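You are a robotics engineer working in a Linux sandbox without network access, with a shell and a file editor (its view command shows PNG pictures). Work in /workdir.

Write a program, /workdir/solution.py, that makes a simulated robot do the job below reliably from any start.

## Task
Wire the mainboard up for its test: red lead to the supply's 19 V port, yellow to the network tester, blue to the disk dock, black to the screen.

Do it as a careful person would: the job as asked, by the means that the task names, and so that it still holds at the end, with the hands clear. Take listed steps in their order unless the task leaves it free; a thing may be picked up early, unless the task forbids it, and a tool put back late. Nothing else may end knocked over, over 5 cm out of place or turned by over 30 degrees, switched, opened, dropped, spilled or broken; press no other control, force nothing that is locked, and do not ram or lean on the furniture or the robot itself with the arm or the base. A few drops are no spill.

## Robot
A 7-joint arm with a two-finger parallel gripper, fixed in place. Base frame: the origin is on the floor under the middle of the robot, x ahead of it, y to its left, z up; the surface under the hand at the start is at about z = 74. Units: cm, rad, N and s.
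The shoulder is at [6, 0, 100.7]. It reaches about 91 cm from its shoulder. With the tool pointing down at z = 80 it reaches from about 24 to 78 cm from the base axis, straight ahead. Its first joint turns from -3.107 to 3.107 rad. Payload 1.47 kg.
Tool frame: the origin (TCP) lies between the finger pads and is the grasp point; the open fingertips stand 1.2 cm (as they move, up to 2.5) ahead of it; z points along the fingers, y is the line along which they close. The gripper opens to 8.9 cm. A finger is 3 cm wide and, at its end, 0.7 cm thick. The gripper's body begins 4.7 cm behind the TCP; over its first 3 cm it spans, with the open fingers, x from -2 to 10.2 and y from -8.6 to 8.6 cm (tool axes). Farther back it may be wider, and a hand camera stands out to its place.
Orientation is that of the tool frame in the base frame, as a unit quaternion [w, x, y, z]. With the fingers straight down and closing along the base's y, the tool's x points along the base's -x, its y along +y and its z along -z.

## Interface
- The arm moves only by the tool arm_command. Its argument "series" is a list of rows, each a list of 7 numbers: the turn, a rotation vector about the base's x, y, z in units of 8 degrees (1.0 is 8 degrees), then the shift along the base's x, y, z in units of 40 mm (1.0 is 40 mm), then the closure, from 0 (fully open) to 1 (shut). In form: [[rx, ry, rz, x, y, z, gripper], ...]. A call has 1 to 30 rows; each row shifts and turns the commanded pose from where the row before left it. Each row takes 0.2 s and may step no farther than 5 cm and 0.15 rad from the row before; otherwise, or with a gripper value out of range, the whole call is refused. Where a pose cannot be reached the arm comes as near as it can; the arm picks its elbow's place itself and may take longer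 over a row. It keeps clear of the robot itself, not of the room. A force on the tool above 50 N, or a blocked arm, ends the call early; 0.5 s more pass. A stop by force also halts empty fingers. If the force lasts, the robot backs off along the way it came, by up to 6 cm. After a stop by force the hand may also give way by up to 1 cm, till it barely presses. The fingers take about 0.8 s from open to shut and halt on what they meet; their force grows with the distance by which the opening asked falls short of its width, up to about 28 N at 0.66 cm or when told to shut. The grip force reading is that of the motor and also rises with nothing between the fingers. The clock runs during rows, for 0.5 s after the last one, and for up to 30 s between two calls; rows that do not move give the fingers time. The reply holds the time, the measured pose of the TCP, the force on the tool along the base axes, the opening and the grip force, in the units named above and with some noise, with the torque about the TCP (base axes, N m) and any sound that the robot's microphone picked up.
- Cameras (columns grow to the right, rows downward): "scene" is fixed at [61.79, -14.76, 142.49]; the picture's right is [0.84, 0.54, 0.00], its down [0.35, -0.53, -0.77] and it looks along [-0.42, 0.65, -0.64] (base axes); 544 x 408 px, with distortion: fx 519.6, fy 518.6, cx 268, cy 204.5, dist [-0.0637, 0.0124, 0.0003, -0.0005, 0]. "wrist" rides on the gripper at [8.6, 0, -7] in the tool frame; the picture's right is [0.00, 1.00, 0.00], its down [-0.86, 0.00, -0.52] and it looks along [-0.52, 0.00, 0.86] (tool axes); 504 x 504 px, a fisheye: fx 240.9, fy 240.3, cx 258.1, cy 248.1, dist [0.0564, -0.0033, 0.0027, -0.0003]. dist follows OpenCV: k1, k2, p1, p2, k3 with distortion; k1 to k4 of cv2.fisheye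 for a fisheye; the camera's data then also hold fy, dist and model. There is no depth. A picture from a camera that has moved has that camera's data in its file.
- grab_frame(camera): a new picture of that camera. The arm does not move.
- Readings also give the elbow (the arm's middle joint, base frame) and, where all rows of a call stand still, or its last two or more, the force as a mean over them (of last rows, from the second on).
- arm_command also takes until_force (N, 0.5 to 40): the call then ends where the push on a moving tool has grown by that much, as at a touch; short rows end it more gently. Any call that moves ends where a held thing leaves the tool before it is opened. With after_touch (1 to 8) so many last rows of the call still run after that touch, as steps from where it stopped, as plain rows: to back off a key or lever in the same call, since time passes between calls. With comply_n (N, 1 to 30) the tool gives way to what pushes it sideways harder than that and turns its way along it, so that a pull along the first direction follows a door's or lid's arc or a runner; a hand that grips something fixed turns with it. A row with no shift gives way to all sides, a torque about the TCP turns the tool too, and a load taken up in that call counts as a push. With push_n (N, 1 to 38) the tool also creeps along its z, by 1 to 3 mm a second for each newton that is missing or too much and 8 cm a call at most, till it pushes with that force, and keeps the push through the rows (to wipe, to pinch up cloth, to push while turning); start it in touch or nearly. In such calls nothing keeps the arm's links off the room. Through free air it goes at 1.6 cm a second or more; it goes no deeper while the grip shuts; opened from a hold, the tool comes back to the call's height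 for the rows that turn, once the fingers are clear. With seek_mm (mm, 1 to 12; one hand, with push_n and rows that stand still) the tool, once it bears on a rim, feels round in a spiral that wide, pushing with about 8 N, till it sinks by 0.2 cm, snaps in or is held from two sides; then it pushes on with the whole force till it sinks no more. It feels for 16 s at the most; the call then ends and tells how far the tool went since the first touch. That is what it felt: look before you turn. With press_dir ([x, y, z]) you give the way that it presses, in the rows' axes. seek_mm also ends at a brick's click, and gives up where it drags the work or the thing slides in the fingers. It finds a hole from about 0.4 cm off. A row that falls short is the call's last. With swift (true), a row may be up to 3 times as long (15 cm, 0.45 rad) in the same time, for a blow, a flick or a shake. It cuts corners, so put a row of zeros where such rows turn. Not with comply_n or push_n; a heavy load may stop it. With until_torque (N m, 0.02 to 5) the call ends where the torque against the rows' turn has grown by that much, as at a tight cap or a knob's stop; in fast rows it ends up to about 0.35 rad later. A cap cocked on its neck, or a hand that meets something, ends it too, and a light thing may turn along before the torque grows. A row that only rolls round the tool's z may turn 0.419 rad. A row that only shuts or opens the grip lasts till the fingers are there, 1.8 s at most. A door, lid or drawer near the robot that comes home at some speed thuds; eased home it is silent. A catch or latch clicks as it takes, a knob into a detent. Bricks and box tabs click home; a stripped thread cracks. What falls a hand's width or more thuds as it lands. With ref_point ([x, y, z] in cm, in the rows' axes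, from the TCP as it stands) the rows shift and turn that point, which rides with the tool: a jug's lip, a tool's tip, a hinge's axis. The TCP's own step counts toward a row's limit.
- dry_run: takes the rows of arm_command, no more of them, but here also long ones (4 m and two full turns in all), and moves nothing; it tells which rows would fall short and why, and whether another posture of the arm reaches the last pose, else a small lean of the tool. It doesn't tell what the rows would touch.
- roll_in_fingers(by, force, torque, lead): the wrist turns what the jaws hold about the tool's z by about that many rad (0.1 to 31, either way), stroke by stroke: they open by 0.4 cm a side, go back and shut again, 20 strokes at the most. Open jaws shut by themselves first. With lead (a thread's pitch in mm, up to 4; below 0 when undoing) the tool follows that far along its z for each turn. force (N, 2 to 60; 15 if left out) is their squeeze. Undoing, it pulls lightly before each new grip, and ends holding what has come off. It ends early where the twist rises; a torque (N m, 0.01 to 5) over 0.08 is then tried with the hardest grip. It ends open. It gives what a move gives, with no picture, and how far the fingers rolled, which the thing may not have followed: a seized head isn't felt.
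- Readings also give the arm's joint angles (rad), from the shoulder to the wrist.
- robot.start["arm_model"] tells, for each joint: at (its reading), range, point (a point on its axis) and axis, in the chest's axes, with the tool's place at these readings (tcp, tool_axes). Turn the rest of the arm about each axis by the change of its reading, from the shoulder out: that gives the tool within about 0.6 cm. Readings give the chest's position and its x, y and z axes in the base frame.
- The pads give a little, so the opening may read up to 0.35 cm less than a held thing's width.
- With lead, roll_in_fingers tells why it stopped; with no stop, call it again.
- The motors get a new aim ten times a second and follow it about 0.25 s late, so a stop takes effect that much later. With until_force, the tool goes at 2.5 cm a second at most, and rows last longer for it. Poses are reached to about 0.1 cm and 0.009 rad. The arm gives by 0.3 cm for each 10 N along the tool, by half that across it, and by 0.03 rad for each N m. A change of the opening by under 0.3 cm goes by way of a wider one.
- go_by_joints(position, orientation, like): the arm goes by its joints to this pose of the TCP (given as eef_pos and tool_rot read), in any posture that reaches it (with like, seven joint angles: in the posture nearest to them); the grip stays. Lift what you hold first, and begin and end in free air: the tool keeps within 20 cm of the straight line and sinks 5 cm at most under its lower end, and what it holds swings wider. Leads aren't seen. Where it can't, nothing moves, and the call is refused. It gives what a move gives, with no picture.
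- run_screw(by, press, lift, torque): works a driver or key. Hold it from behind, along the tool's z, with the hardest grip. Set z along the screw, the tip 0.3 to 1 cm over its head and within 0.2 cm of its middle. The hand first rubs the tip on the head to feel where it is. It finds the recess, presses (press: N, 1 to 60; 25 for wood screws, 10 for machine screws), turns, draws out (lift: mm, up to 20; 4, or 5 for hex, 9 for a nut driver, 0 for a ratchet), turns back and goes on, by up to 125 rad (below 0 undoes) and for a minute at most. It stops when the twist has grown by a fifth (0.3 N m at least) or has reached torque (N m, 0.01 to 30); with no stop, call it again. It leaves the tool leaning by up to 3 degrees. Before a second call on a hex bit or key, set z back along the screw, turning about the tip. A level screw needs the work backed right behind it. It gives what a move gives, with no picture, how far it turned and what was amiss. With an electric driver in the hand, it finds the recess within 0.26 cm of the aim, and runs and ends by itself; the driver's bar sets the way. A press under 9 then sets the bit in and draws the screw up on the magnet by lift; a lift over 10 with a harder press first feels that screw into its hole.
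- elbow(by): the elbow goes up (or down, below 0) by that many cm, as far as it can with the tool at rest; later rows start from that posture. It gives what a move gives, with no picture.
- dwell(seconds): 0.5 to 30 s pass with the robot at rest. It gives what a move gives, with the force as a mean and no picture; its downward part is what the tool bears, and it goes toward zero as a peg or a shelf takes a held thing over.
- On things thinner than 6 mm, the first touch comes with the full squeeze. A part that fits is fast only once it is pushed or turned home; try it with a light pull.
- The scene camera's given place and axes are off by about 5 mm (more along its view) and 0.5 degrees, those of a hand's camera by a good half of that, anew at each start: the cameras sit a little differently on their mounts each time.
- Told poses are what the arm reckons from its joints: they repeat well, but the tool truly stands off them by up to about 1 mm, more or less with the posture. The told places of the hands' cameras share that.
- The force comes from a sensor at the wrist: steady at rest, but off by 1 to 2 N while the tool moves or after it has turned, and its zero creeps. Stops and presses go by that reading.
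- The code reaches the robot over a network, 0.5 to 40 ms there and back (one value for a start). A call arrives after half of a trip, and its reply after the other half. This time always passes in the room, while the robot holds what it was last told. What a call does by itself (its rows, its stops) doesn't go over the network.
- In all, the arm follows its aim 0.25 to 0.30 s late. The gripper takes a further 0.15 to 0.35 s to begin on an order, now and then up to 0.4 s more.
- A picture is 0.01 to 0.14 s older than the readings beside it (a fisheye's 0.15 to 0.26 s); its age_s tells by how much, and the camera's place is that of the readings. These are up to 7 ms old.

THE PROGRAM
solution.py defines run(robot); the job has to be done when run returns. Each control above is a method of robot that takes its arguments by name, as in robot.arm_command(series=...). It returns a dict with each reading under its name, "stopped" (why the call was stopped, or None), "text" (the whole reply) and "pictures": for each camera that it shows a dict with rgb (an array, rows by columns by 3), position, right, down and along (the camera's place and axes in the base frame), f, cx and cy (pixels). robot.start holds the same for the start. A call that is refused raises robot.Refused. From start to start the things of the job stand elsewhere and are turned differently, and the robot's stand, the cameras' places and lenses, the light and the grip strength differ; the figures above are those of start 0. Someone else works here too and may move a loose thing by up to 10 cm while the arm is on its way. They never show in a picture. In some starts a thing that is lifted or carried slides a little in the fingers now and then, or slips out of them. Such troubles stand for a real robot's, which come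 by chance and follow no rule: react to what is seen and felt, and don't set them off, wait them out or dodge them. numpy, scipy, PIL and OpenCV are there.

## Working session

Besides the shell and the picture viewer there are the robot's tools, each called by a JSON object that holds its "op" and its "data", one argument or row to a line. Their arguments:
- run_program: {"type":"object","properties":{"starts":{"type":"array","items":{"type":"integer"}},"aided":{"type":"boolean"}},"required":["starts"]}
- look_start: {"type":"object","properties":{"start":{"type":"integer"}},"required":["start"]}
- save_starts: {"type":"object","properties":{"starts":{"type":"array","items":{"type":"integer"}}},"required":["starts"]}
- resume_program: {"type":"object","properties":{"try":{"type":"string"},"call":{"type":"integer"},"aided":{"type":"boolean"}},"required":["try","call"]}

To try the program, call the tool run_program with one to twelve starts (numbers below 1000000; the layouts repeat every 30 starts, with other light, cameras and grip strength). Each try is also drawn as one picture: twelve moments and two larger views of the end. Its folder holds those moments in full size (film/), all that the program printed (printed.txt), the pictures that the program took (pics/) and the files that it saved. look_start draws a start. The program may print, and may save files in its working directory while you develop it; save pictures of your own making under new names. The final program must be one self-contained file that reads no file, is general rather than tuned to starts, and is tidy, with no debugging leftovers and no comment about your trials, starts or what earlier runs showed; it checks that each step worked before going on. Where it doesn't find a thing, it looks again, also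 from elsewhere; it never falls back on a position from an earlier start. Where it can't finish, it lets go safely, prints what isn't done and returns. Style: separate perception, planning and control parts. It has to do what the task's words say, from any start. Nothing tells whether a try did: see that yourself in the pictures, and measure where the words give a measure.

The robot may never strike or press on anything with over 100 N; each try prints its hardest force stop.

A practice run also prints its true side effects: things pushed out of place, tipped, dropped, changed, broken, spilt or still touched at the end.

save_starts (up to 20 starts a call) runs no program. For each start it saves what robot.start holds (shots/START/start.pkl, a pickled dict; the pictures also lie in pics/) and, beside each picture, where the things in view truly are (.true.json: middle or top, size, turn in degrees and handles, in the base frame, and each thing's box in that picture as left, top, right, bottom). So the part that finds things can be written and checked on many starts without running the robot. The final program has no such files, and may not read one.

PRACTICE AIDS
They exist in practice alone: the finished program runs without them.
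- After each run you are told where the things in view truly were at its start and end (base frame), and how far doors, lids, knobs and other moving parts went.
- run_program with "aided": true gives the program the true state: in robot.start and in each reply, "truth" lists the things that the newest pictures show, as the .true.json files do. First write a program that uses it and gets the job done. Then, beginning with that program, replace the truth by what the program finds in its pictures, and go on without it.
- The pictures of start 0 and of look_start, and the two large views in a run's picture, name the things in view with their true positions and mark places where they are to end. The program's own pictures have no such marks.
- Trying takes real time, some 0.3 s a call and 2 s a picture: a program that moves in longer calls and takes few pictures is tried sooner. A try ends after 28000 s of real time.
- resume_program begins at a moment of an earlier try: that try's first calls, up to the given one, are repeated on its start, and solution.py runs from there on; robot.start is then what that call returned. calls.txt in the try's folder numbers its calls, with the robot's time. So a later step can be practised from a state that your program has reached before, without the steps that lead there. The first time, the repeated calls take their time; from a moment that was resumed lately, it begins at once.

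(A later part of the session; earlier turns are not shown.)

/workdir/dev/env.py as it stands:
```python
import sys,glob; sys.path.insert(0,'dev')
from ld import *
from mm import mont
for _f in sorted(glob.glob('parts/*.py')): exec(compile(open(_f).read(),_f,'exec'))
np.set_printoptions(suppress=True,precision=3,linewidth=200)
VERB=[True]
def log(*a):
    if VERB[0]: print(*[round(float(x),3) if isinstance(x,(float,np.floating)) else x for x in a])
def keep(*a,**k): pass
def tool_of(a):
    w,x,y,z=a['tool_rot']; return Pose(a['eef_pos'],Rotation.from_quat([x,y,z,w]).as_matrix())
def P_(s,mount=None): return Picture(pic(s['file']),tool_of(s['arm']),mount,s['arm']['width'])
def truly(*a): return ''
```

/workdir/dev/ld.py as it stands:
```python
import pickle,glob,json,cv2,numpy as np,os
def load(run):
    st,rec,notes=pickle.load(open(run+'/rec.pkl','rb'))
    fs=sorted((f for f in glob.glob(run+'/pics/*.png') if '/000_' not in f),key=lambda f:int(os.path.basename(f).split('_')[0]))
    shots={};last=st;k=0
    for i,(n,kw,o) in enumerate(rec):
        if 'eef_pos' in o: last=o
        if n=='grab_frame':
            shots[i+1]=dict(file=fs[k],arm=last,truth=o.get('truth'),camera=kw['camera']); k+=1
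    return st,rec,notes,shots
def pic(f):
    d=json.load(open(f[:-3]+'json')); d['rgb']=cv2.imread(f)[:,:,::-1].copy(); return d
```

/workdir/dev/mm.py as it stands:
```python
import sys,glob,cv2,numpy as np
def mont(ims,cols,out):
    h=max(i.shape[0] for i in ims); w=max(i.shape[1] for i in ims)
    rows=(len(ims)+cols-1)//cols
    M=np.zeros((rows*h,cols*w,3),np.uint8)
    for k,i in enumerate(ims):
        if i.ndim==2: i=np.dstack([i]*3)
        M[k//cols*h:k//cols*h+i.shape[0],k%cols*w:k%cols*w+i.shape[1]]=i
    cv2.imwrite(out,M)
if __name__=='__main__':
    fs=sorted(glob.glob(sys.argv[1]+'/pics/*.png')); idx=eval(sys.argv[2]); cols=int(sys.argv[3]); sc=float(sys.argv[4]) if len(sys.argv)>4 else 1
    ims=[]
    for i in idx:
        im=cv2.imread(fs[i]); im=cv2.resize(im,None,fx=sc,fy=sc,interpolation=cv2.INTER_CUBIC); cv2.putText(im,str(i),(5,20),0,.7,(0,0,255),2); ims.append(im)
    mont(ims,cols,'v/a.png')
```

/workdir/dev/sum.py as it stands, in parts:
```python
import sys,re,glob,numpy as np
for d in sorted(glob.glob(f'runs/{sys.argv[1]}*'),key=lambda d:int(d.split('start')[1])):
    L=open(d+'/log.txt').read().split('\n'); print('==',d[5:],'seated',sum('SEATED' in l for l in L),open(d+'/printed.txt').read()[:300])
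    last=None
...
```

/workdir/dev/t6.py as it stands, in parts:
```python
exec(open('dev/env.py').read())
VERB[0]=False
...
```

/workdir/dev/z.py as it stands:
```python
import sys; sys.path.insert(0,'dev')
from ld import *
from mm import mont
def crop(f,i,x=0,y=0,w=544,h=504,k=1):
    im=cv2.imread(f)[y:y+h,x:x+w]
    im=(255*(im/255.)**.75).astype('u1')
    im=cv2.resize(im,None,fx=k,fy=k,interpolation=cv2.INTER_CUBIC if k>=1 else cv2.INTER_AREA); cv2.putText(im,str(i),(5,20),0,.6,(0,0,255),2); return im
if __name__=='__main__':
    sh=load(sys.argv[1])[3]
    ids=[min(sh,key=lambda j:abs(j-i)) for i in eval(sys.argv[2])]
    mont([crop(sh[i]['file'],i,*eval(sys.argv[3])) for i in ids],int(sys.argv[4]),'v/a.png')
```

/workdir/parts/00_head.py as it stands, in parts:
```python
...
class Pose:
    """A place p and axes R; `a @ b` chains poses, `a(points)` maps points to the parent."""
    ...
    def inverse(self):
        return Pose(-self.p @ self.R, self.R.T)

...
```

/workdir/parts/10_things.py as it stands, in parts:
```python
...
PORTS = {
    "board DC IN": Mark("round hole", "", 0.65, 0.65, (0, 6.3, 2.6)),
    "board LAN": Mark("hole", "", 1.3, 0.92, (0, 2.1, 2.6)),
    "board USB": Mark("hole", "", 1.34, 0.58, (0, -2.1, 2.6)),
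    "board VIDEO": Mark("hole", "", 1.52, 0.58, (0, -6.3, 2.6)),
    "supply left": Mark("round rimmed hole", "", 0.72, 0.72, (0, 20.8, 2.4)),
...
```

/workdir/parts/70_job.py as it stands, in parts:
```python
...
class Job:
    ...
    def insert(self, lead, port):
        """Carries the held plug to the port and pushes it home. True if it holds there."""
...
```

{"op": "run_program", "data": {
  "starts": [30,31,6,8,9,10,11,12,13,14,15,16],
  "aided": true
}}

```text
start 30: the program ran to its end; ended at 400 s after 263 calls; force stops 0; side effects: none; picture: runs/009_start30/film.png
truly, at the start (base frame, cm): red lead middle [14.6, 46.2, 74.3]; red plug middle [20.3, 56.0, 74.5], turned -46.0 degrees; red plug middle [24.6, 51.5, 74.5], turned -46.0 degrees; yellow lead middle [25.1, 38.6, 74.3]; yellow plug middle [28.5, 49.6, 74.6], turned -33.0 degrees; yellow plug middle [33.7, 46.3, 74.6], turned -33.0 degrees; blue lead middle [37.6, 30.3, 74.2]; blue plug middle [36.0, 41.5, 74.4], turned -8.0 degrees; blue plug middle [42.1, 40.7, 74.4], turned -8.0 degrees; black lead middle [29.5, 22.8, 74.3]; black plug middle [32.7, 33.8, 74.5], turned -33.0 degrees; black plug middle [38.6, 29.8, 74.6], turned -35.0 degrees
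truly, at the end (base frame, cm): red lead middle [22.6, 52.1, 75.5]; red plug middle [24.9, 64.5, 76.5], turned -45.0 degrees; red plug middle [35.2, 54.3, 76.7], turned -45.0 degrees; yellow lead middle [27.1, 49.8, 76.9]; yellow plug middle [32.2, 61.1, 81.4], turned -45.0 degrees; yellow plug middle [38.3, 51.4, 76.6], turned -45.0 degrees; blue lead middle [37.5, 36.8, 75.4]; blue plug middle [41.1, 48.3, 76.6], turned -45.0 degrees; blue plug middle [49.0, 40.4, 76.4], turned -46.0 degrees; black lead middle [43.9, 33.3, 76.9]; black plug middle [44.1, 45.3, 76.6], turned -45.0 degrees; black plug middle [55.2, 37.7, 81.3], turned -45.0 degrees; red tape gun middle [8.0, 70.1, 76.9], turned 55.0 degrees
truly, parts that move: brown carton right wall turns from 90 (shut) to 0 (open) degrees: 2 at the start, 2 to 2 on the way, 2 at the end; brown carton right bottom flap turns from 90 (shut) to 0 (open) degrees: -0 at the start, -0 to -0 on the way, -0 at the end; brown carton right top flap turns from 90 (shut) to 0 (open) degrees: -0 at the start, -0 to -0 on the way, -0 at the end; brown carton back top flap turns from 90 (shut) to 0 (open) degrees: 0 at the start, 0 to 0 on the way, 0 at the end

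start 31: the program ran to its end; ended at 368 s after 247 calls; force stops 0; side effects: none; picture: runs/009_start31/film.png
truly, at the start (base frame, cm): red lead middle [17.8, 49.5, 74.3]; red plug middle [25.4, 58.0, 74.5], turned -58.0 degrees; red plug middle [28.6, 52.7, 74.5], turned -58.0 degrees; yellow lead middle [36.7, 41.9, 74.3]; yellow plug middle [39.3, 53.2, 74.6], turned -29.0 degrees; yellow plug middle [44.7, 50.2, 74.6], turned -29.0 degrees; blue lead middle [44.8, 31.2, 74.3]; blue plug middle [49.7, 41.4, 74.4], turned -41.0 degrees; blue plug middle [54.3, 37.3, 74.4], turned -41.0 degrees; black lead middle [43.2, 21.5, 74.3]; black plug middle [47.6, 32.0, 74.5], turned -40.0 degrees; black plug middle [52.4, 28.1, 74.5], turned -39.0 degrees; red tape gun middle [15.1, 70.1, 76.9], turned 55.0 degrees
truly, at the end (base frame, cm): red lead middle [29.8, 52.0, 75.3]; red plug middle [32.0, 64.5, 76.4], turned -45.0 degrees; red plug middle [42.3, 54.3, 76.6], turned -45.0 degrees; yellow lead middle [33.9, 50.1, 76.9]; yellow plug middle [39.3, 61.1, 81.4], turned -45.0 degrees; yellow plug middle [45.4, 51.4, 76.6], turned -45.0 degrees; blue lead middle [44.6, 36.8, 75.4]; blue plug middle [48.2, 48.3, 76.7], turned -45.0 degrees; blue plug middle [56.1, 40.4, 76.4], turned -45.0 degrees; black lead middle [50.4, 33.5, 77.1]; black plug middle [51.1, 45.4, 76.7], turned -45.0 degrees; black plug middle [62.3, 37.7, 81.2], turned -45.0 degrees; red tape gun middle [15.1, 70.1, 76.9], turned 55.0 degrees
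truly, parts that move: brown carton right wall turns from 90 (shut) to 0 (open) degrees: 2 at the start, 2 to 2 on the way, 2 at the end; brown carton right bottom flap turns from 90 (shut) to 0 (open) degrees: -0 at the start, -0 to -0 on the way, -0 at the end; brown carton right top flap turns from 90 (shut) to 0 (open) degrees: -0 at the start, -0 to -0 on the way, -0 at the end

start 6: the program ran to its end; ended at 364 s after 244 calls; force stops 0; side effects: none; picture: runs/009_start6/film.png
truly, at the start (base frame, cm): red lead middle [17.9, 37.5, 74.3]; red plug middle [24.7, 46.5, 74.5], turned -53.0 degrees; red plug middle [28.4, 41.6, 74.5], turned -53.0 degrees; yellow lead middle [28.7, 37.4, 74.4]; yellow plug middle [33.5, 47.5, 74.6], turned -38.0 degrees; yellow plug middle [38.4, 43.7, 74.6], turned -38.0 degrees; blue lead middle [37.6, 28.2, 74.2]; blue plug middle [41.0, 39.0, 74.4], turned -33.0 degrees; blue plug middle [46.2, 35.6, 74.4], turned -33.0 degrees; black lead middle [43.7, 18.2, 74.3]; black plug middle [46.5, 29.1, 74.5], turned -30.0 degrees; black plug middle [51.8, 26.0, 74.5], turned -30.0 degrees
truly, at the end (base frame, cm): red lead middle [26.2, 48.5, 75.4]; red plug middle [28.5, 61.0, 76.4], turned -45.0 degrees; red plug middle [38.7, 50.7, 76.7], turned -45.0 degrees; yellow lead middle [30.3, 46.5, 77.2]; yellow plug middle [35.8, 57.5, 81.4], turned -45.0 degrees; yellow plug middle [41.8, 47.9, 76.6], turned -45.0 degrees; blue lead middle [40.8, 33.5, 75.4]; blue plug middle [44.7, 44.8, 76.6], turned -45.0 degrees; blue plug middle [52.6, 36.9, 76.4], turned -46.0 degrees; black lead middle [47.0, 30.0, 76.8]; black plug middle [47.6, 41.8, 76.7], turned -45.0 degrees; black plug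 middle [58.8, 34.2, 81.2], turned -45.0 degrees; red tape gun middle [11.5, 66.5, 76.9], turned 55.0 degrees
truly, parts that move: brown carton right top flap turns from 90 (shut) to 0 (open) degrees: -0 at the start, -0 to -0 on the way, -0 at the end; brown carton right wall turns from 90 (shut) to 0 (open) degrees: 2 at the start, 2 to 2 on the way, 2 at the end; brown carton right bottom flap turns from 90 (shut) to 0 (open) degrees: -0 at the start, -0 to -0 on the way, -0 at the end

start 8: the program ran to its end; ended at 415 s after 274 calls; force stops 0; side effects: none; picture: runs/009_start8/film.png
truly, at the start (base frame, cm): red lead middle [17.2, 61.1, 74.3]; red plug middle [27.4, 66.2, 74.5], turned -79.0 degrees; red plug middle [28.5, 60.1, 74.5], turned -79.0 degrees; yellow lead middle [23.4, 47.9, 74.3]; yellow plug middle [32.6, 54.8, 74.6], turned -69.0 degrees; yellow plug middle [34.9, 49.0, 74.6], turned -69.0 degrees; blue lead middle [31.9, 47.4, 74.3]; blue plug middle [41.1, 54.1, 74.4], turned -70.0 degrees; blue plug middle [43.2, 48.2, 74.4], turned -70.0 degrees; black lead middle [28.6, 30.7, 74.2]; black plug middle [37.3, 38.0, 74.5], turned -66.0 degrees; black plug middle [39.8, 32.4, 74.5], turned -66.0 degrees
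truly, at the end (base frame, cm): red lead middle [26.2, 55.6, 75.4]; red plug middle [28.5, 68.1, 76.4], turned -45.0 degrees; red plug middle [38.7, 57.8, 76.7], turned -45.0 degrees; yellow lead middle [30.6, 53.3, 76.9]; yellow plug middle [35.7, 64.6, 81.5], turned -45.0 degrees; yellow plug middle [41.8, 55.0, 76.7], turned -45.0 degrees; blue lead middle [41.1, 42.0, 75.4]; blue plug middle [52.4, 43.9, 76.5], turned -48.0 degrees; blue plug middle [44.7, 51.8, 76.6], turned -45.0 degrees; black lead middle [47.6, 36.7, 76.9]; black plug middle [47.6, 48.9, 76.6], turned -45.0 degrees; black plug middle [58.8, 41.2, 81.2], turned -45.0 degrees; red tape gun middle [11.5, 73.6, 76.9], turned 55.0 degrees
truly, parts that move: brown carton right wall turns from 90 (shut) to 0 (open) degrees: 2 at the start, 2 to 2 on the way, 2 at the end; brown carton back top flap turns from 90 (shut) to 0 (open) degrees: 0 at the start, 0 to 0 on the way, 0 at the end; brown carton right top flap turns from 90 (shut) to 0 (open) degrees: -0 at the start, -0 to -0 on the way, -0 at the end; brown carton right bottom flap turns from 90 (shut) to 0 (open) degrees: -0 at the start, -0 to -0 on the way, -0 at the end

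start 9: the program ran to its end; ended at 375 s after 263 calls; force stops 0; side effects: none; picture: runs/009_start9/film.png
truly, at the start (base frame, cm): red lead middle [28.2, 47.6, 74.3]; red plug middle [33.4, 56.0, 74.5], turned -55.0 degrees; red plug middle [37.6, 55.1, 74.5], turned -41.0 degrees; yellow lead middle [32.3, 45.0, 74.5]; yellow plug middle [42.8, 50.3, 74.6], turned -78.0 degrees; yellow plug middle [43.6, 44.1, 74.6], turned -76.0 degrees; blue lead middle [41.3, 29.4, 74.2]; blue plug middle [46.8, 39.4, 74.4], turned -45.0 degrees; blue plug middle [51.2, 35.0, 74.4], turned -45.0 degrees; black lead middle [52.2, 22.1, 74.3]; black plug middle [56.5, 32.5, 74.5], turned -38.0 degrees; black plug middle [61.4, 28.7, 74.5], turned -38.0 degrees; red tape gun middle [18.6, 66.5, 76.9], turned 55.0 degrees
truly, at the end (base frame, cm): red lead middle [33.3, 48.4, 75.4]; red plug middle [35.5, 61.0, 76.5], turned -45.0 degrees; red plug middle [45.8, 50.7, 76.7], turned -45.0 degrees; yellow lead middle [37.5, 46.5, 77.0]; yellow plug middle [42.8, 57.5, 81.5], turned -45.0 degrees; yellow plug middle [48.9, 47.9, 76.7], turned -45.0 degrees; blue lead middle [48.1, 33.4, 75.4]; blue plug middle [51.7, 44.8, 76.7], turned -45.0 degrees; blue plug middle [59.6, 36.9, 76.5], turned -45.0 degrees; black lead middle [53.9, 30.0, 77.3]; black plug middle [54.7, 41.8, 76.7], turned -45.0 degrees; black plug middle [65.9, 34.2, 81.3], turned -45.0 degrees; red tape gun middle [18.6, 66.5, 76.9], turned 55.0 degrees
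truly, parts that move: brown carton right wall turns from 90 (shut) to 0 (open) degrees: 2 at the start, 2 to 2 on the way, 2 at the end; brown carton right top flap turns from 90 (shut) to 0 (open) degrees: -0 at the start, -0 to -0 on the way, -0 at the end

start 10: the program ran to its end; ended at 451 s after 297 calls; force stops 0; side effects: none; picture: runs/009_start10/film.png
truly, at the start (base frame, cm): red lead middle [27.3, 33.6, 74.2]; red plug middle [30.2, 44.6, 74.5], turned -31.0 degrees; red plug middle [35.5, 41.4, 74.5], turned -31.0 degrees; yellow lead middle [34.6, 43.0, 74.4]; yellow plug middle [40.4, 53.1, 74.6], turned -49.0 degrees; yellow plug middle [44.5, 48.5, 74.6], turned -49.0 degrees; blue lead middle [38.9, 26.4, 74.2]; blue plug middle [41.7, 37.4, 74.4], turned -30.0 degrees; blue plug middle [47.1, 34.3, 74.4], turned -30.0 degrees; black lead middle [47.2, 19.1, 74.3]; black plug middle [55.3, 26.9, 74.5], turned -62.0 degrees; black plug middle [58.2, 21.4, 74.5], turned -62.0 degrees; red tape gun middle [18.6, 66.5, 76.9], turned 55.0 degrees
truly, at the end (base frame, cm): red lead middle [33.2, 48.6, 75.4]; red plug middle [35.5, 61.0, 76.4], turned -45.0 degrees; red plug middle [45.8, 50.7, 76.7], turned -45.0 degrees; yellow lead middle [37.8, 46.0, 77.1]; yellow plug middle [42.8, 57.5, 81.4], turned -45.0 degrees; yellow plug middle [48.9, 47.9, 76.6], turned -45.0 degrees; blue lead middle [48.0, 33.4, 75.4]; blue plug middle [51.7, 44.8, 76.6], turned -45.0 degrees; blue plug middle [59.6, 36.9, 76.5], turned -45.0 degrees; black lead middle [53.9, 30.0, 77.2]; black plug middle [54.7, 41.8, 76.6], turned -45.0 degrees; black plug middle [65.9, 34.2, 81.3], turned -45.0 degrees; red tape gun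 middle [18.6, 66.5, 76.9], turned 55.0 degrees
truly, parts that move: brown carton right top flap turns from 90 (shut) to 0 (open) degrees: -0 at the start, -0 to -0 on the way, -0 at the end; brown carton right wall turns from 90 (shut) to 0 (open) degrees: 2 at the start, 2 to 2 on the way, 2 at the end; brown carton right bottom flap turns from 90 (shut) to 0 (open) degrees: -0 at the start, -0 to -0 on the way, -0 at the end

start 11: the program ran to its end; ended at 396 s after 250 calls; force stops 0; side effects: none; picture: runs/009_start11/film.png
truly, at the start (base frame, cm): red lead middle [22.8, 45.1, 74.3]; red plug middle [31.7, 50.2, 74.5], turned -64.0 degrees; red plug middle [34.4, 44.6, 74.5], turned -64.0 degrees; yellow lead middle [20.8, 32.5, 74.3]; yellow plug middle [27.3, 42.0, 74.6], turned -50.0 degrees; yellow plug middle [31.3, 37.2, 74.6], turned -50.0 degrees; blue lead middle [33.7, 30.5, 74.2]; blue plug middle [40.2, 39.8, 74.4], turned -51.0 degrees; blue plug middle [44.1, 34.9, 74.4], turned -51.0 degrees; black lead middle [39.7, 17.0, 74.3]; black plug middle [43.3, 27.7, 74.5], turned -34.0 degrees; black plug middle [48.4, 24.2, 74.5], turned -34.0 degrees
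truly, at the end (base frame, cm): red lead middle [23.6, 46.8, 75.4]; red plug middle [35.2, 47.2, 76.7], turned -45.0 degrees; red plug middle [24.9, 57.4, 76.4], turned -45.0 degrees; yellow lead middle [27.0, 42.8, 76.8]; yellow plug middle [32.2, 54.0, 81.4], turned -45.0 degrees; yellow plug middle [38.3, 44.4, 76.6], turned -45.0 degrees; blue lead middle [37.5, 29.7, 75.4]; blue plug middle [41.1, 41.2, 76.6], turned -45.0 degrees; blue plug middle [49.0, 33.3, 76.4], turned -45.0 degrees; black lead middle [43.5, 26.5, 76.9]; black plug middle [44.1, 38.3, 76.7], turned -45.0 degrees; black plug middle [55.3, 30.6, 81.2], turned -45.0 degrees; red tape gun middle [8.0, 63.0, 76.9], turned 55.0 degrees
truly, parts that move: brown carton right top flap turns from 90 (shut) to 0 (open) degrees: -0 at the start, -0 to -0 on the way, -0 at the end; brown carton right wall turns from 90 (shut) to 0 (open) degrees: 2 at the start, 2 to 2 on the way, 2 at the end

start 12: the program ran to its end; ended at 1079 s after 731 calls; force stops 0; side effects: none; picture: runs/009_start12/film.png
truly, at the start (base frame, cm): red lead middle [26.1, 44.0, 74.3]; red plug middle [32.0, 53.7, 74.5], turned -48.0 degrees; red plug middle [36.2, 49.1, 74.5], turned -48.0 degrees; yellow lead middle [36.6, 33.6, 74.3]; yellow plug middle [38.1, 45.0, 74.6], turned -23.0 degrees; yellow plug middle [43.8, 42.6, 74.6], turned -23.0 degrees; blue lead middle [48.3, 21.6, 74.5]; blue plug middle [49.9, 32.4, 74.4], turned -22.0 degrees; blue plug middle [55.6, 30.0, 74.4], turned -22.0 degrees; black lead middle [42.5, 12.7, 74.3]; black plug middle [45.7, 23.6, 74.5], turned -32.0 degrees; black plug middle [51.0, 20.2, 74.5], turned -32.0 degrees; red tape gun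 middle [15.1, 63.0, 76.9], turned 55.0 degrees
truly, at the end (base frame, cm): red lead middle [29.7, 45.0, 75.4]; red plug middle [32.0, 57.4, 76.4], turned -45.0 degrees; red plug middle [42.3, 47.2, 76.6], turned -45.0 degrees; yellow lead middle [34.1, 42.7, 76.9]; yellow plug middle [39.3, 54.0, 81.5], turned -45.0 degrees; yellow plug middle [45.3, 44.4, 76.6], turned -45.0 degrees; blue lead middle [44.3, 30.3, 75.5]; blue plug middle [48.2, 41.2, 76.6], turned -44.0 degrees; blue plug middle [56.1, 33.3, 76.4], turned -46.0 degrees; black lead middle [42.0, 13.3, 74.3]; black plug middle [45.5, 23.6, 74.5], turned -31.0 degrees; black plug middle [47.6, 22.7, 74.5], turned -18.0 degrees; red tape gun middle [15.1, 63.0, 76.9], turned 55.0 degrees
truly, parts that move: brown carton right wall turns from 90 (shut) to 0 (open) degrees: 2 at the start, 2 to 2 on the way, 2 at the end; brown carton right top flap turns from 90 (shut) to 0 (open) degrees: -0 at the start, -0 to -0 on the way, -0 at the end; brown carton right bottom flap turns from 90 (shut) to 0 (open) degrees: -0 at the start, -0 to -0 on the way, -0 at the end
Not done: the black lead isn't plugged in at board VIDEO or screen VIDEO.

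start 13: the program ran to its end; ended at 409 s after 270 calls; force stops 0; side effects: none; picture: runs/009_start13/film.png
truly, at the start (base frame, cm): red lead middle [6.0, 47.6, 74.3]; red plug middle [10.3, 58.1, 74.5], turned -38.0 degrees; red plug middle [15.1, 54.2, 74.5], turned -38.0 degrees; yellow lead middle [20.6, 44.1, 74.4]; yellow plug middle [26.7, 53.5, 74.6], turned -44.0 degrees; yellow plug middle [31.1, 49.2, 74.6], turned -44.0 degrees; blue lead middle [12.7, 38.6, 74.2]; blue plug middle [20.8, 46.6, 74.4], turned -61.0 degrees; blue plug middle [23.7, 41.1, 74.4], turned -61.0 degrees; black lead middle [37.2, 23.8, 74.3]; black plug middle [38.9, 35.0, 74.5], turned -24.0 degrees; black plug middle [44.5, 32.5, 74.5], turned -24.0 degrees
truly, at the end (base frame, cm): red lead middle [15.6, 51.9, 75.4]; red plug middle [17.8, 64.5, 76.4], turned -44.0 degrees; red plug middle [28.1, 54.3, 76.6], turned -45.0 degrees; yellow lead middle [19.6, 50.4, 76.9]; yellow plug middle [25.1, 61.1, 81.4], turned -45.0 degrees; yellow plug middle [31.2, 51.4, 76.6], turned -45.0 degrees; blue lead middle [30.5, 36.8, 75.4]; blue plug middle [34.1, 48.3, 76.6], turned -45.0 degrees; blue plug middle [42.0, 40.4, 76.4], turned -45.0 degrees; black lead middle [36.2, 33.5, 77.1]; black plug middle [37.0, 45.3, 76.6], turned -45.0 degrees; black plug middle [48.2, 37.7, 81.2], turned -45.0 degrees; red tape gun middle [0.9, 70.1, 76.9], turned 55.0 degrees
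truly, parts that move: brown carton right wall turns from 90 (shut) to 0 (open) degrees: 2 at the start, 2 to 2 on the way, 2 at the end; brown carton right bottom flap turns from 90 (shut) to 0 (open) degrees: -0 at the start, -0 to -0 on the way, -0 at the end; brown carton right top flap turns from 90 (shut) to 0 (open) degrees: -0 at the start, -0 to -0 on the way, -0 at the end; brown carton back wall turns from 90 (shut) to 0 (open) degrees: 178 at the start, 178 to 178 on the way, 178 at the end; brown carton back top flap turns from 90 (shut) to 0 (open) degrees: 0 at the start, 0 to 0 on the way, 0 at the end

start 14: the program ran to its end; ended at 364 s after 230 calls; force stops 0; side effects: none; picture: runs/009_start14/film.png
truly, at the start (base frame, cm): red lead middle [13.9, 45.3, 74.3]; red plug middle [17.1, 56.2, 74.5], turned -33.0 degrees; red plug middle [22.3, 52.8, 74.5], turned -33.0 degrees; yellow lead middle [24.3, 41.5, 74.3]; yellow plug middle [30.6, 51.1, 74.6], turned -49.0 degrees; yellow plug middle [34.7, 46.5, 74.6], turned -49.0 degrees; blue lead middle [34.8, 28.0, 74.2]; blue plug middle [37.5, 39.0, 74.4], turned -30.0 degrees; blue plug middle [42.9, 36.0, 74.4], turned -30.0 degrees; black lead middle [44.4, 25.8, 74.3]; black plug middle [49.0, 36.1, 74.5], turned -39.0 degrees; black plug middle [53.8, 32.2, 74.5], turned -39.0 degrees; red tape gun middle [8.0, 70.1, 76.9], turned 55.0 degrees
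truly, at the end (base frame, cm): red lead middle [22.6, 52.1, 75.4]; red plug middle [24.9, 64.5, 76.4], turned -45.0 degrees; red plug middle [35.2, 54.3, 76.6], turned -45.0 degrees; yellow lead middle [27.1, 49.8, 76.9]; yellow plug middle [32.2, 61.0, 81.4], turned -45.0 degrees; yellow plug middle [38.3, 51.4, 76.6], turned -45.0 degrees; blue lead middle [37.4, 36.9, 75.1]; blue plug middle [41.1, 48.3, 76.6], turned -45.0 degrees; blue plug middle [49.0, 40.4, 76.2], turned -46.0 degrees; black lead middle [43.5, 33.5, 76.6]; black plug middle [44.1, 45.3, 76.6], turned -45.0 degrees; black plug middle [55.3, 37.7, 81.1], turned -45.0 degrees; red tape gun middle [8.0, 70.1, 76.9], turned 55.0 degrees
truly, parts that move: brown carton right wall turns from 90 (shut) to 0 (open) degrees: 2 at the start, 2 to 2 on the way, 2 at the end; brown carton right bottom flap turns from 90 (shut) to 0 (open) degrees: -0 at the start, -0 to -0 on the way, -0 at the end; brown carton right top flap turns from 90 (shut) to 0 (open) degrees: -0 at the start, -0 to -0 on the way, -0 at the end

start 15: the program ran to its end; ended at 382 s after 250 calls; force stops 0; side effects: none; picture: runs/009_start15/film.png
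truly, at the start (base frame, cm): red lead middle [15.7, 48.7, 74.3]; red plug middle [24.3, 56.1, 74.5], turned -65.0 degrees; red plug middle [26.9, 50.4, 74.5], turned -65.0 degrees; yellow lead middle [33.9, 41.5, 74.3]; yellow plug middle [36.0, 52.8, 74.6], turned -26.0 degrees; yellow plug middle [41.6, 50.1, 74.6], turned -26.0 degrees; blue lead middle [38.7, 31.4, 74.2]; blue plug middle [43.5, 41.7, 74.4], turned -41.0 degrees; blue plug middle [48.2, 37.6, 74.4], turned -41.0 degrees; black lead middle [39.9, 22.8, 74.3]; black plug middle [47.9, 30.8, 74.5], turned -61.0 degrees; black plug middle [50.9, 25.4, 74.5], turned -61.0 degrees; red tape gun middle [15.1, 70.1, 76.9], turned 55.0 degrees; brown carton right bottom flap middle [-6.9, 75.2, 74.4], turned to -0.0 degrees (shut 90.0, open 0.0); brown carton back bottom flap middle [-9.6, 77.4, 75.1], turned to 0.0 degrees (shut 90.0, open 0.0); brown carton back wall middle [-3.7, 83.3, 75.1], turned to 178.0 degrees (shut 90.0, open 0.0)
truly, at the end (base frame, cm): red lead middle [29.7, 52.0, 75.4]; red plug middle [32.0, 64.5, 76.5], turned -45.0 degrees; red plug middle [42.3, 54.3, 76.6], turned -45.0 degrees; yellow lead middle [34.2, 49.7, 76.9]; yellow plug middle [39.3, 61.0, 81.4], turned -45.0 degrees; yellow plug middle [45.4, 51.4, 76.7], turned -45.0 degrees; blue lead middle [44.6, 36.8, 75.5]; blue plug middle [48.2, 48.3, 76.6], turned -44.0 degrees; blue plug middle [56.1, 40.4, 76.5], turned -45.0 degrees; black lead middle [50.6, 33.5, 76.9]; black plug middle [51.2, 45.3, 76.7], turned -45.0 degrees; black plug middle [62.3, 37.7, 81.3], turned -45.0 degrees; red tape gun middle [15.1, 70.1, 76.9], turned 55.0 degrees
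truly, parts that move: brown carton right bottom flap turns from 90 (shut) to 0 (open) degrees: -0 at the start, -0 to -0 on the way, -0 at the end; brown carton back bottom flap turns from 90 (shut) to 0 (open) degrees: 0 at the start, 0 to 0 on the way, 0 at the end; brown carton back wall turns from 90 (shut) to 0 (open) degrees: 178 at the start, 178 to 178 on the way, 178 at the end; brown carton right wall turns from 90 (shut) to 0 (open) degrees: 2 at the start, 2 to 2 on the way, 2 at the end; brown carton right top flap turns from 90 (shut) to 0 (open) degrees: -0 at the start, -0 to -0 on the way, -0 at the end

start 16: the program ran to its end; ended at 384 s after 260 calls; force stops 0; side effects: none; picture: runs/009_start16/film.png
truly, at the start (base frame, cm): red lead middle [23.8, 40.1, 74.3]; red plug middle [29.2, 50.1, 74.5], turned -45.0 degrees; red plug middle [33.6, 45.7, 74.5], turned -45.0 degrees; yellow lead middle [33.8, 31.6, 74.3]; yellow plug middle [39.4, 41.7, 74.6], turned -45.0 degrees; yellow plug middle [43.8, 37.3, 74.6], turned -45.0 degrees; blue lead middle [41.1, 19.8, 74.2]; blue plug middle [48.0, 28.8, 74.4], turned -54.0 degrees; blue plug middle [51.7, 23.8, 74.4], turned -54.0 degrees; black lead middle [51.7, 19.0, 74.3]; black plug middle [59.5, 27.4, 74.5], turned -64.0 degrees; black plug middle [62.3, 21.9, 74.5], turned -64.0 degrees; red tape gun middle [18.6, 59.5, 76.9], turned 55.0 degrees
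truly, at the end (base frame, cm): red lead middle [33.2, 41.5, 75.3]; red plug middle [35.6, 53.9, 76.4], turned -44.0 degrees; red plug middle [45.8, 43.7, 76.6], turned -45.0 degrees; yellow lead middle [37.7, 39.0, 76.9]; yellow plug middle [42.8, 50.4, 81.4], turned -45.0 degrees; yellow plug middle [48.9, 40.8, 76.6], turned -45.0 degrees; blue lead middle [47.8, 26.1, 74.9]; blue plug middle [51.2, 37.3, 76.2], turned -46.0 degrees; blue plug middle [59.6, 29.8, 76.4], turned -45.0 degrees; black lead middle [54.5, 22.6, 76.9]; black plug middle [54.7, 34.7, 76.7], turned -45.0 degrees; black plug middle [65.9, 27.1, 81.2], turned -46.0 degrees; red tape gun middle [18.6, 59.5, 76.9], turned 55.0 degrees
truly, parts that move: brown carton right top flap turns from 90 (shut) to 0 (open) degrees: -0 at the start, -0 to -0 on the way, -0 at the end; brown carton right wall turns from 90 (shut) to 0 (open) degrees: 2 at the start, 2 to 2 on the way, 2 at the end
```

```bash
cd /workdir; python3 dev/sum.py 009
```

```text
== 009_start6 seated 8 
  [22] prepark yellow 0.056 1.9
  [207] park [ -9.01 -10.489 0.549] [-7.294 -7.405 0.55 ] | black board VIDEO 1.742 5.0
== 009_start8 seated 8 
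  [22] prepark yellow 0.077 1.9
  [87] prepark blue 0.35 2.2
  [223] SETBACK something is in the fingers' way | black board VIDEO 0.469 1.9
  [237] park [-13.185 -7.193 0.59 ] [-13. -11.995 0.55 ] | black board VIDEO 1.598 3.1
== 009_start9 seated 8 
  [22] prepark yellow 0.04 1.9
  [39] prepark yellow 0.05 1.9
  [152] prepark black 0.0 1.9
  [263] inspect board DC IN [0.693 0.894]
  [263] inspect supply left [0.636 0.904]
== 009_start10 seated 8 
  [23] prepark yellow 0.039 1.9
  [40] park [-15.492 13.358 0.543] [-17.811 15.99 0.55 ] | red supply left 1.986 7.5
  [227] park [-11.859 -24.155 0.566] [-13.687 -20.844 0.55 ] | black screen VIDEO 0.014 1.9
  [243] park [-13.514 -22.07 0.56 ] [ -9.171 -20.559 0.55 ] | black screen VIDEO 0.0 1.9
  [260] park [ -9.008 -21.236 0.518] [ -5.39 -19.485 0.55 ] | black screen VIDEO 0.0 1.9
== 009_start11 seated 8 
  [119] prepark black 0.0 1.9
  [213] park [-9.376 -9.049 0.486] [-5.768 -8.768 0.55 ] | black board VIDEO 1.5 0.3
== 009_start12 seated 6 Not done: the black lead isn't plugged in at board VIDEO or screen VIDEO.

  [23] prepark yellow 0.028 1.9
  [115] park [-10.805 10.357 0.638] [-10.27 13.031 0.65 ] | yellow tester LAN 1.934 0.3
  [207] SETBACK the plug isn't where it was seen | black screen VIDEO 0.0 1.9
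  [223] SETBACK something is in the fingers' way | black screen VIDEO 3.388 3.6
  [237] SETBACK the plug isn't where it was seen | black screen VIDEO 3.388 3.6
  [255] SETBACK something is in the fingers' way | black screen VIDEO 3.285 2.5
  [269] SETBACK the plug isn't where it was seen | black screen VIDEO 3.285 2.5
  [282] SETBACK the plug isn't where it was seen | black screen VIDEO 3.285 2.5
  [295] SETBACK the plug isn't where it was seen | black screen VIDEO 3.285 2.5
  [313] SETBACK something is in the fingers' way | black screen VIDEO 3.987 3.6
  [332] SETBACK something is in the fingers' way | black screen VIDEO 4.281 -0.4
  [351] SETBACK something is in the fingers' way | black screen VIDEO 3.588 0.3
  [359] inspect board VIDEO [0.072 0.045]
  [359] inspect screen VIDEO [0.007]
  [374] SETBACK something is in the fingers' way | black screen VIDEO 3.219 3.6
  [393] SETBACK something is in the fingers' way | black screen VIDEO 3.747 2.5
  [410] SETBACK something is in the fingers' way | black screen VIDEO 3.378 0.3
  [429] SETBACK something is in the fingers' way | black screen VIDEO 3.721 -0.4
  [446] SETBACK something is in the fingers' way | black screen VIDEO 3.66 1.1
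  [465] SETBACK something is in the fingers' way | black screen VIDEO 4.174 3.6
  [484] SETBACK something is in the fingers' way | black screen VIDEO 4.341 2.5
  [501] SETBACK something is in the fingers' way | black screen VIDEO 5.463 0.3
  [520] SETBACK something is in the fingers' way | black screen VIDEO 4.997 2.5
  [539] SETBACK something is in the fingers' way | black screen VIDEO 4.689 -0.4
  [547] inspect board VIDEO [0.073 0.047]
  [547] inspect screen VIDEO [0.011]
  [564] SETBACK something is in the fingers' way | black screen VIDEO 3.235 2.5
  [581] SETBACK something is in the fingers' way | black screen VIDEO 3.304 0.3
  [598] SETBACK something is in the fingers' way | black screen VIDEO 3.149 3.6
  [617] SETBACK something is in the fingers' way | black screen VIDEO 4.19 3.6
  [636] SETBACK something is in the fingers' way | black screen VIDEO 4.291 -0.4
  [653] SETBACK something is in the fingers' way | black screen VIDEO 3.724 1.1
  [672] SETBACK something is in the fingers' way | black screen VIDEO 4.115 2.5
  [689] SETBACK something is in the fingers' way | black screen VIDEO 4.755 0.3
  [706] SETBACK something is in the fingers' way | black screen VIDEO 5.002 -0.4
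  [723] SETBACK something is in the fingers' way | black screen VIDEO 4.439 1.1
  [731] inspect board VIDEO [0.061 0.044]
  [731] inspect screen VIDEO [0.014]
== 009_start13 seated 8 
  [22] prepark yellow 0.411 1.9
  [141] prepark black 0.0 1.9
  [183] park [-10.449 6.659 0.45 ] [-12.762 3.821 0.45 ] | blue board USB 1.65 4.5
== 009_start14 seated 8 
  [22] prepark yellow 0.05 1.9
== 009_start15 seated 8 
  [23] prepark yellow 0.026 1.9
  [213] park [-9.143 -9.19 0.483] [-8.264 -7.483 0.55 ] | black board VIDEO 1.5 0.3
== 009_start16 seated 8 
  [122] prepark black 0.0 1.9
  [212] SETBACK something is under the fingers | black board VIDEO 1.65 4.5
  [224] park [-1.756 -9.611 0.508] [-5.251 -9.426 0.55 ] | black board VIDEO 1.75 5.5
== 009_start30 seated 8 
  [23] prepark yellow 0.032 1.9
  [213] SETBACK the fingers missed the cable | black board VIDEO 1.8 6.0
  [226] park [-16.66 -3.879 0.538] [-13.647 -5.691 0.55 ] | black board VIDEO 2.153 9.5
== 009_start31 seated 8 
  [23] prepark yellow 0.036 1.9
  [210] park [-11.142 -10.685 0.517] [-12.806 -14.866 0.55 ] | black board VIDEO 1.7 5.0
```

```bash
cd /workdir && cat > dev/seat.py <<'E'
exec(open('dev/env.py').read())
for d in sorted(glob.glob(f'runs/{sys.argv[1]}*')):
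    st,rec,notes,sh=load(d); B=Pose(*notes[0][2]['B'])
    seat=[(int(l[1:l.index(']')]),l.split('SEATED ')[1].split(' [')[0]) for l in open(d+'/log.txt') if 'SEATED' in l]
    for n,port in seat:
        last=None
        for i in sh:
            if i<n or not sh[i]['truth']: continue
            for t in sh[i]['truth']:
                if 'plug' not in t['name']: continue
                e=B.inverse()(t['centre'])-PORTS[port].place+(4-t['size'][2]/2)*X
                if np.linalg.norm(e)<1.6:
                    v=np.r_[e,(t['yaw']+45)/20,(t.get('tilt',90)-90)/20]
                    if (last is None and abs(v).max()>.17) or (last is not None and abs(v-last).max()>.14): print(d[5:],port,n,i,e.round(2),t['yaw'],t.get('tilt'))
                    last=v
E
python3 dev/seat.py 009; python3 dev/seat.py 008; grep -E "^\[(20[6-9]|21[0-4]|22[0-9])\]" runs/009_start16/log.txt | grep -v cand | cut -c1-190; grep -E "^\[(19[0-9]|20[0-9]|21[0-9]|22[0-3])\] [a-zA-Z]" runs/009_start12/log.txt | cut -c1-150
```

```text
009_start10 supply left 67 73 [0.   0.12 0.19] -45.0 88
009_start10 board DC IN 91 97 [0.03 0.05 0.19] -45.0 88
009_start10 tester LAN 115 121 [0.05 0.08 0.19] -45.0 88
009_start10 board USB 164 170 [0.09 0.11 0.19] -45.0 88
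009_start10 dock USB 188 194 [0.11 0.13 0.19] -45.0 88
009_start10 screen VIDEO 288 294 [0.17 0.07 0.19] -45.0 87
009_start12 supply left 75 81 [ 0.03 -0.11  0.2 ] -45.0 88
009_start12 board LAN 100 106 [ 0.1  -0.01  0.2 ] -45.0 88
009_start12 tester LAN 143 149 [ 0.14 -0.07  0.2 ] -45.0 88
009_start12 board USB 168 174 [ 0.08 -0.12  0.2 ] -45.0 88
009_start12 dock USB 192 198 [ 0.09 -0.09  0.2 ] -45.0 88
009_start13 board DC IN 73 79 [-0.01  0.05  0.19] -45.0 88
009_start13 dock USB 169 175 [ 0.06 -0.    0.19] -45.0 88
009_start13 board USB 211 217 [-0.02  0.04  0.19] -45.0 88
009_start14 dock USB 171 211 [-0.01 -0.01 -0.18] -45.0 95
009_start14 screen VIDEO 196 211 [ 0.11 -0.   -0.08] -44.0 93
009_start16 board DC IN 59 65 [0.1  0.02 0.2 ] -45.0 88
009_start16 board USB 150 245 [-0.4   0.07 -0.4 ] -47.0 101
009_start16 board USB 150 257 [-0.55  0.07 -0.3 ] -46.0 100
009_start16 board VIDEO 251 257 [ 0.09 -0.04  0.2 ] -45.0 86
009_start8 dock USB 187 193 [-0.05 -0.03  0.05] -48.0 86
009_start9 supply left 66 72 [-0.17  0.44  0.01] -45.0 87
009_start9 board DC IN 90 96 [-0.11  0.37  0.01] -45.0 87
009_start9 tester LAN 114 120 [-0.1   0.41  0.01] -45.0 88
009_start9 board LAN 138 144 [-0.02  0.4   0.01] -45.0 88
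009_start9 board USB 180 186 [-0.02  0.43  0.01] -45.0 87
009_start9 dock USB 204 210 [0.03 0.45 0.01] -45.0 87
009_start9 board VIDEO 229 235 [0.   0.38 0.01] -45.0 88
009_start9 screen VIDEO 254 260 [0.11 0.4  0.01] -45.0 87
008_start0 board DC IN 75 116 [ 0.01  0.22 -0.02] -48.0 90
008_start1 dock USB 147 214 [-0.    0.06 -0.14] -46.0 92
008_start2 supply left 51 57 [0.1  0.07 0.24] -45.0 88
008_start2 board DC IN 75 81 [ 0.13 -0.    0.24] -45.0 88
008_start2 board LAN 99 105 [0.2  0.03 0.14] -45.0 89
008_start2 dock USB 147 153 [0.14 0.01 0.24] -45.0 88
008_start2 board USB 171 177 [ 0.12 -0.01  0.24] -45.0 88
008_start2 board VIDEO 195 201 [0.2  0.01 0.24] -45.0 88
008_start2 screen VIDEO 219 225 [ 0.2  -0.05  0.24] -45.0 88
008_start5 board VIDEO 231 237 [0.17 0.08 0.13] -45.0 88
008_start5 screen VIDEO 255 261 [0.19 0.02 0.13] -45.0 88
[206]    . arm t 312.7 d [0. 0. 0.] p [ 55.7  -18.15  91.89] F [ 0.1 -0.   0.2] M [ 0.01 -0.01  0.  ] w 2.49 q3,7 -0.003 2.864  
[207] hover black board VIDEO 1.65 4.5
[208]    . arm t 314.6 d [ 5.26  0.76 -7.25] p [ 60.91 -17.41  84.63] F [ 0.6 -0.2  0.2] M [-0.01  0.02  0.  ] w 1.41 q3,7 0.002 2.911  
[209] close 0.963 [-0.028 -0.01   0.   ] true: d[ 0.06 -0.07  0.15] yaw -0 tilt 90 h 1.1
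[209] take 1.65 4.5 1.4 False
[210]    . arm t 316.0 d [-2.62 -0.06 -0.2 ] p [ 58.32 -17.44  84.47] F [ 0.1 -0.1  0.2] M [0.01 0.01 0.  ] w 1.41 q3,7 0.021 2.77  
[211]    . arm t 319.2 d [ 0.   0.  -6.4] p [ 58.32 -17.45  78.08] F [-0.1  0.1  0.4] M [-0.01 -0.01  0.  ] w 1.41 q3,7 0.014 2.77 {'until_force': 4} 
[212]    . arm t 320.9 d [ 0.   0.  -1.6] p [ 58.35 -17.45  77.62] F [-0.2 -0.1  0.3] M [ 0.01 -0.01  0.  ] w 1.41 q3,7 0.012 2.77 {'until_force': 3} stopped in row 6: force
[212] SETBACK something is under the fingers
[213]    . arm t 322.1 d [0. 0. 6.] p [ 58.33 -17.46  83.65] F [0.5 0.1 0.2] M [-0.01  0.07  0.01] w 1.41 q3,7 0.007 2.766  
[214]    . arm t 323.1 d [0.   0.   5.78] p [ 58.23 -17.43  89.38] F [-0.2  0.2 -0.8] M [-0.04 -0.02  0.01] w 1.41 q3,7 0.005 2.765  
[220]    . arm t 328.8 d [-3.58 -0.24 -0.2 ] p [ 57.46 -17.73  84.48] F [-0.2  0.1  0. ] M [0.01 0.02 0.01] w 1.41 q3,7 0.01 2.721  
[221]    . arm t 331.9 d [ 0.   0.  -6.4] p [ 57.49 -17.71  78.12] F [ 0.1 -0.1  0.1] M [ 0.01 -0.01  0.  ] w 1.41 q3,7 0.003 2.719 {'until_force': 4} 
[222]    . arm t 334.5 d [ 0.   0.  -1.6] p [ 57.47 -17.68  76.51] F [-0.1 -0.2 -0.2] M [ 0.05 -0.01  0.  ] w 1.41 q3,7 0.002 2.719 {'until_force': 3} 
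[223]    . arm t 336.3 d [0. 0. 0.] p [ 57.47 -17.68  76.5 ] F [-0.  -0.2 -0.1] M [ 0.05 -0.04  0.01] w 0.27 q3,7 0.002 2.719  
[224] cable 0.27 
[224] park  [-1.756 -9.611  0.508] [-5.251 -9.426  0.55 ]
[225]    . arm t 337.3 d [0.   0.   0.74] p [ 57.45 -17.68  77.19] F [ 0.1  0.2 -0.2] M [-0.03  0.01  0.  ] w 0.27 q3,7 0.002 2.719 {'until_force': 5} 
[226]    . arm t 339.3 d [-3.49  0.2   0.01] p [ 53.94 -17.56  77.19] F [-0.1  0.3 -0.1] M [-0.05 -0.02  0.  ] w 0.27 q3,7 -0.003 2.702 {'until_force': 5} 
[227]    . arm t 340.8 d [ 0.   0.  -0.7] p [ 54.   -17.59  76.5 ] F [ 0.1  0.1 -0.1] M [-0.02  0.01  0.01] w 0.27 q3,7 -0.003 2.702 {'until_force': 3} 
[228]    . arm t 342.4 d [0. 0. 0.] p [ 54.   -17.59  76.51] F [ 0.1  0.  -0. ] M [-0.01  0.01  0.01] w 1.35 q3,7 -0.003 2.702  
[229]    . arm t 343.6 d [0. 0. 6.] p [ 53.93 -17.54  82.53] F [ 0.1  0.1 -0.2] M [-0.03  0.01  0.  ] w 1.35 q3,7 -0.01 2.7  
[191] pull 3.323 0.0
[192] SEATED dock USB [ 0.046 -0.058  0.033]
[198] cand black [-13.881 -13.63 ] 34 0.973 0.637 true: d[-0.07 -0.32  0.05] yaw -8 tilt 90 h 1.1
[198] cand black [-17.006 -12.425] 143 0.909 0.473 true: d[ 0.38 -0.55  0.05] yaw -128 tilt 90 h 1.1
[198] cand black [-15.405 -15.715] -96 0.566 0.522 true: d[0.61 0.27 0.05] yaw 122 tilt 90 h 1.1
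[201] cand black [-13.836 -13.892] 30 1.019 0.721 true: d[ 0.05 -0.19  0.05] yaw -4 tilt 90 h 1.1
[201] cand black [-17.069 -12.608] 141 0.868 0.357 true: d[ 0.47 -0.77  0.05] yaw -126 tilt 90 h 1.1
[201] cand black [-14.65  -12.613] 72 0.634 0.383 true: d[-0.66 -0.31  0.05] yaw -46 tilt 90 h 1.1
[204] cand black [-14.37 -15.66] -44 1.144 0.55 true: d[0.48 0.16 0.05] yaw 70 tilt 90 h 1.1
[204] cand black [-17.124 -14.438] 170 0.757 0.693 true: d[-0.57  0.02  0.05] yaw -144 tilt 90 h 1.1
[204] cand black [-14.682 -11.765] 85 0.66 0.514 true: d[0.54 0.99 0.05] yaw -70 tilt 90 h 1.1
[204] cand black [-16.875 -12.693] 128 0.597 0.44 true: d[ 0.85 -0.89  0.05] yaw -113 tilt 90 h 1.1
[204] hover black screen VIDEO 5.982 3.6
[207] close 0.57 [-0.276 -1.169  0.   ] true: d[-0.58  0.51  0.05] yaw -125 tilt 90 h 1.1
[207] SETBACK the plug isn't where it was seen
[211] cand black [-13.818 -13.65 ] 33 1.005 0.677 true: d[-0.1  -0.32  0.05] yaw -7 tilt 90 h 1.1
[211] cand black [-16.963 -12.401] 141 0.903 0.455 true: d[ 0.42 -0.53  0.05] yaw -126 tilt 90 h 1.1
[214] cand black [-14.476 -15.303] -51 1.122 0.647 true: d[ 0.82 -0.13  0.05] yaw 77 tilt 90 h 1.1
[214] cand black [-12.997 -26.927] 96 0.783 0.377 true: d[13.81  0.79  0.05] yaw -70 tilt 90 h 1.1
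[214] cand black [-18.887 -27.084] 88 0.727 0.335 true: d[13.97 -3.36  0.05] yaw -62 tilt 90 h 1.1
[214] cand black [-16.109 -15.791] -116 0.687 0.525 true: d[0.2  0.54 0.05] yaw 142 tilt 90 h 1.1
[217] cand black [-14.382 -15.611] -41 1.148 0.578 true: d[0.53 0.18 0.05] yaw 67 tilt 90 h 1.1
[217] cand black [-17.154 -14.362] 171 0.755 0.692 true: d[-0.61  0.1   0.05] yaw -145 tilt 90 h 1.1
[217] cand black [-14.661 -11.677] 84 0.676 0.526 true: d[0.43 0.97 0.05] yaw -69 tilt 90 h 1.1
[217] cand black [-16.907 -12.629] 129 0.581 0.405 true: d[ 0.77 -0.86  0.05] yaw -114 tilt 90 h 1.1
[217] hover black screen VIDEO 3.142 -0.4
[220] close 0.574 [-0.322  0.252  0.   ] true: d[ 0.89 -0.22  0.05] yaw 79 tilt 90 h 1.1
[220] take 3.388 3.6 3.1 False
[223] SETBACK something is in the fingers' way
```

```bash
cd /workdir && cat > dev/zz.py <<'E'
import sys; sys.path.insert(0,'dev')
from z import *
ims=[]
for a in sys.argv[2:]:
    run,ids,box=a.split(':'); sh=load('runs/'+run.replace('_','_start'))[3]
    for i in eval(ids+','):
        i=min(sh,key=lambda j:abs(j-i)); x,y,w=eval(box); ims.append(crop(sh[i]['file'],f'{run} {i}',x,y,w,w,380/w))
mont(ims,int(sys.argv[1]),'v/a.png')
E
python3 dev/zz.py 4 009_12:196,204:60,30,380 009_12:207,217:130,80,260 009_16:207,219:130,100,260 009_16:256,260:130,120,260
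```

```text
(no output)
```

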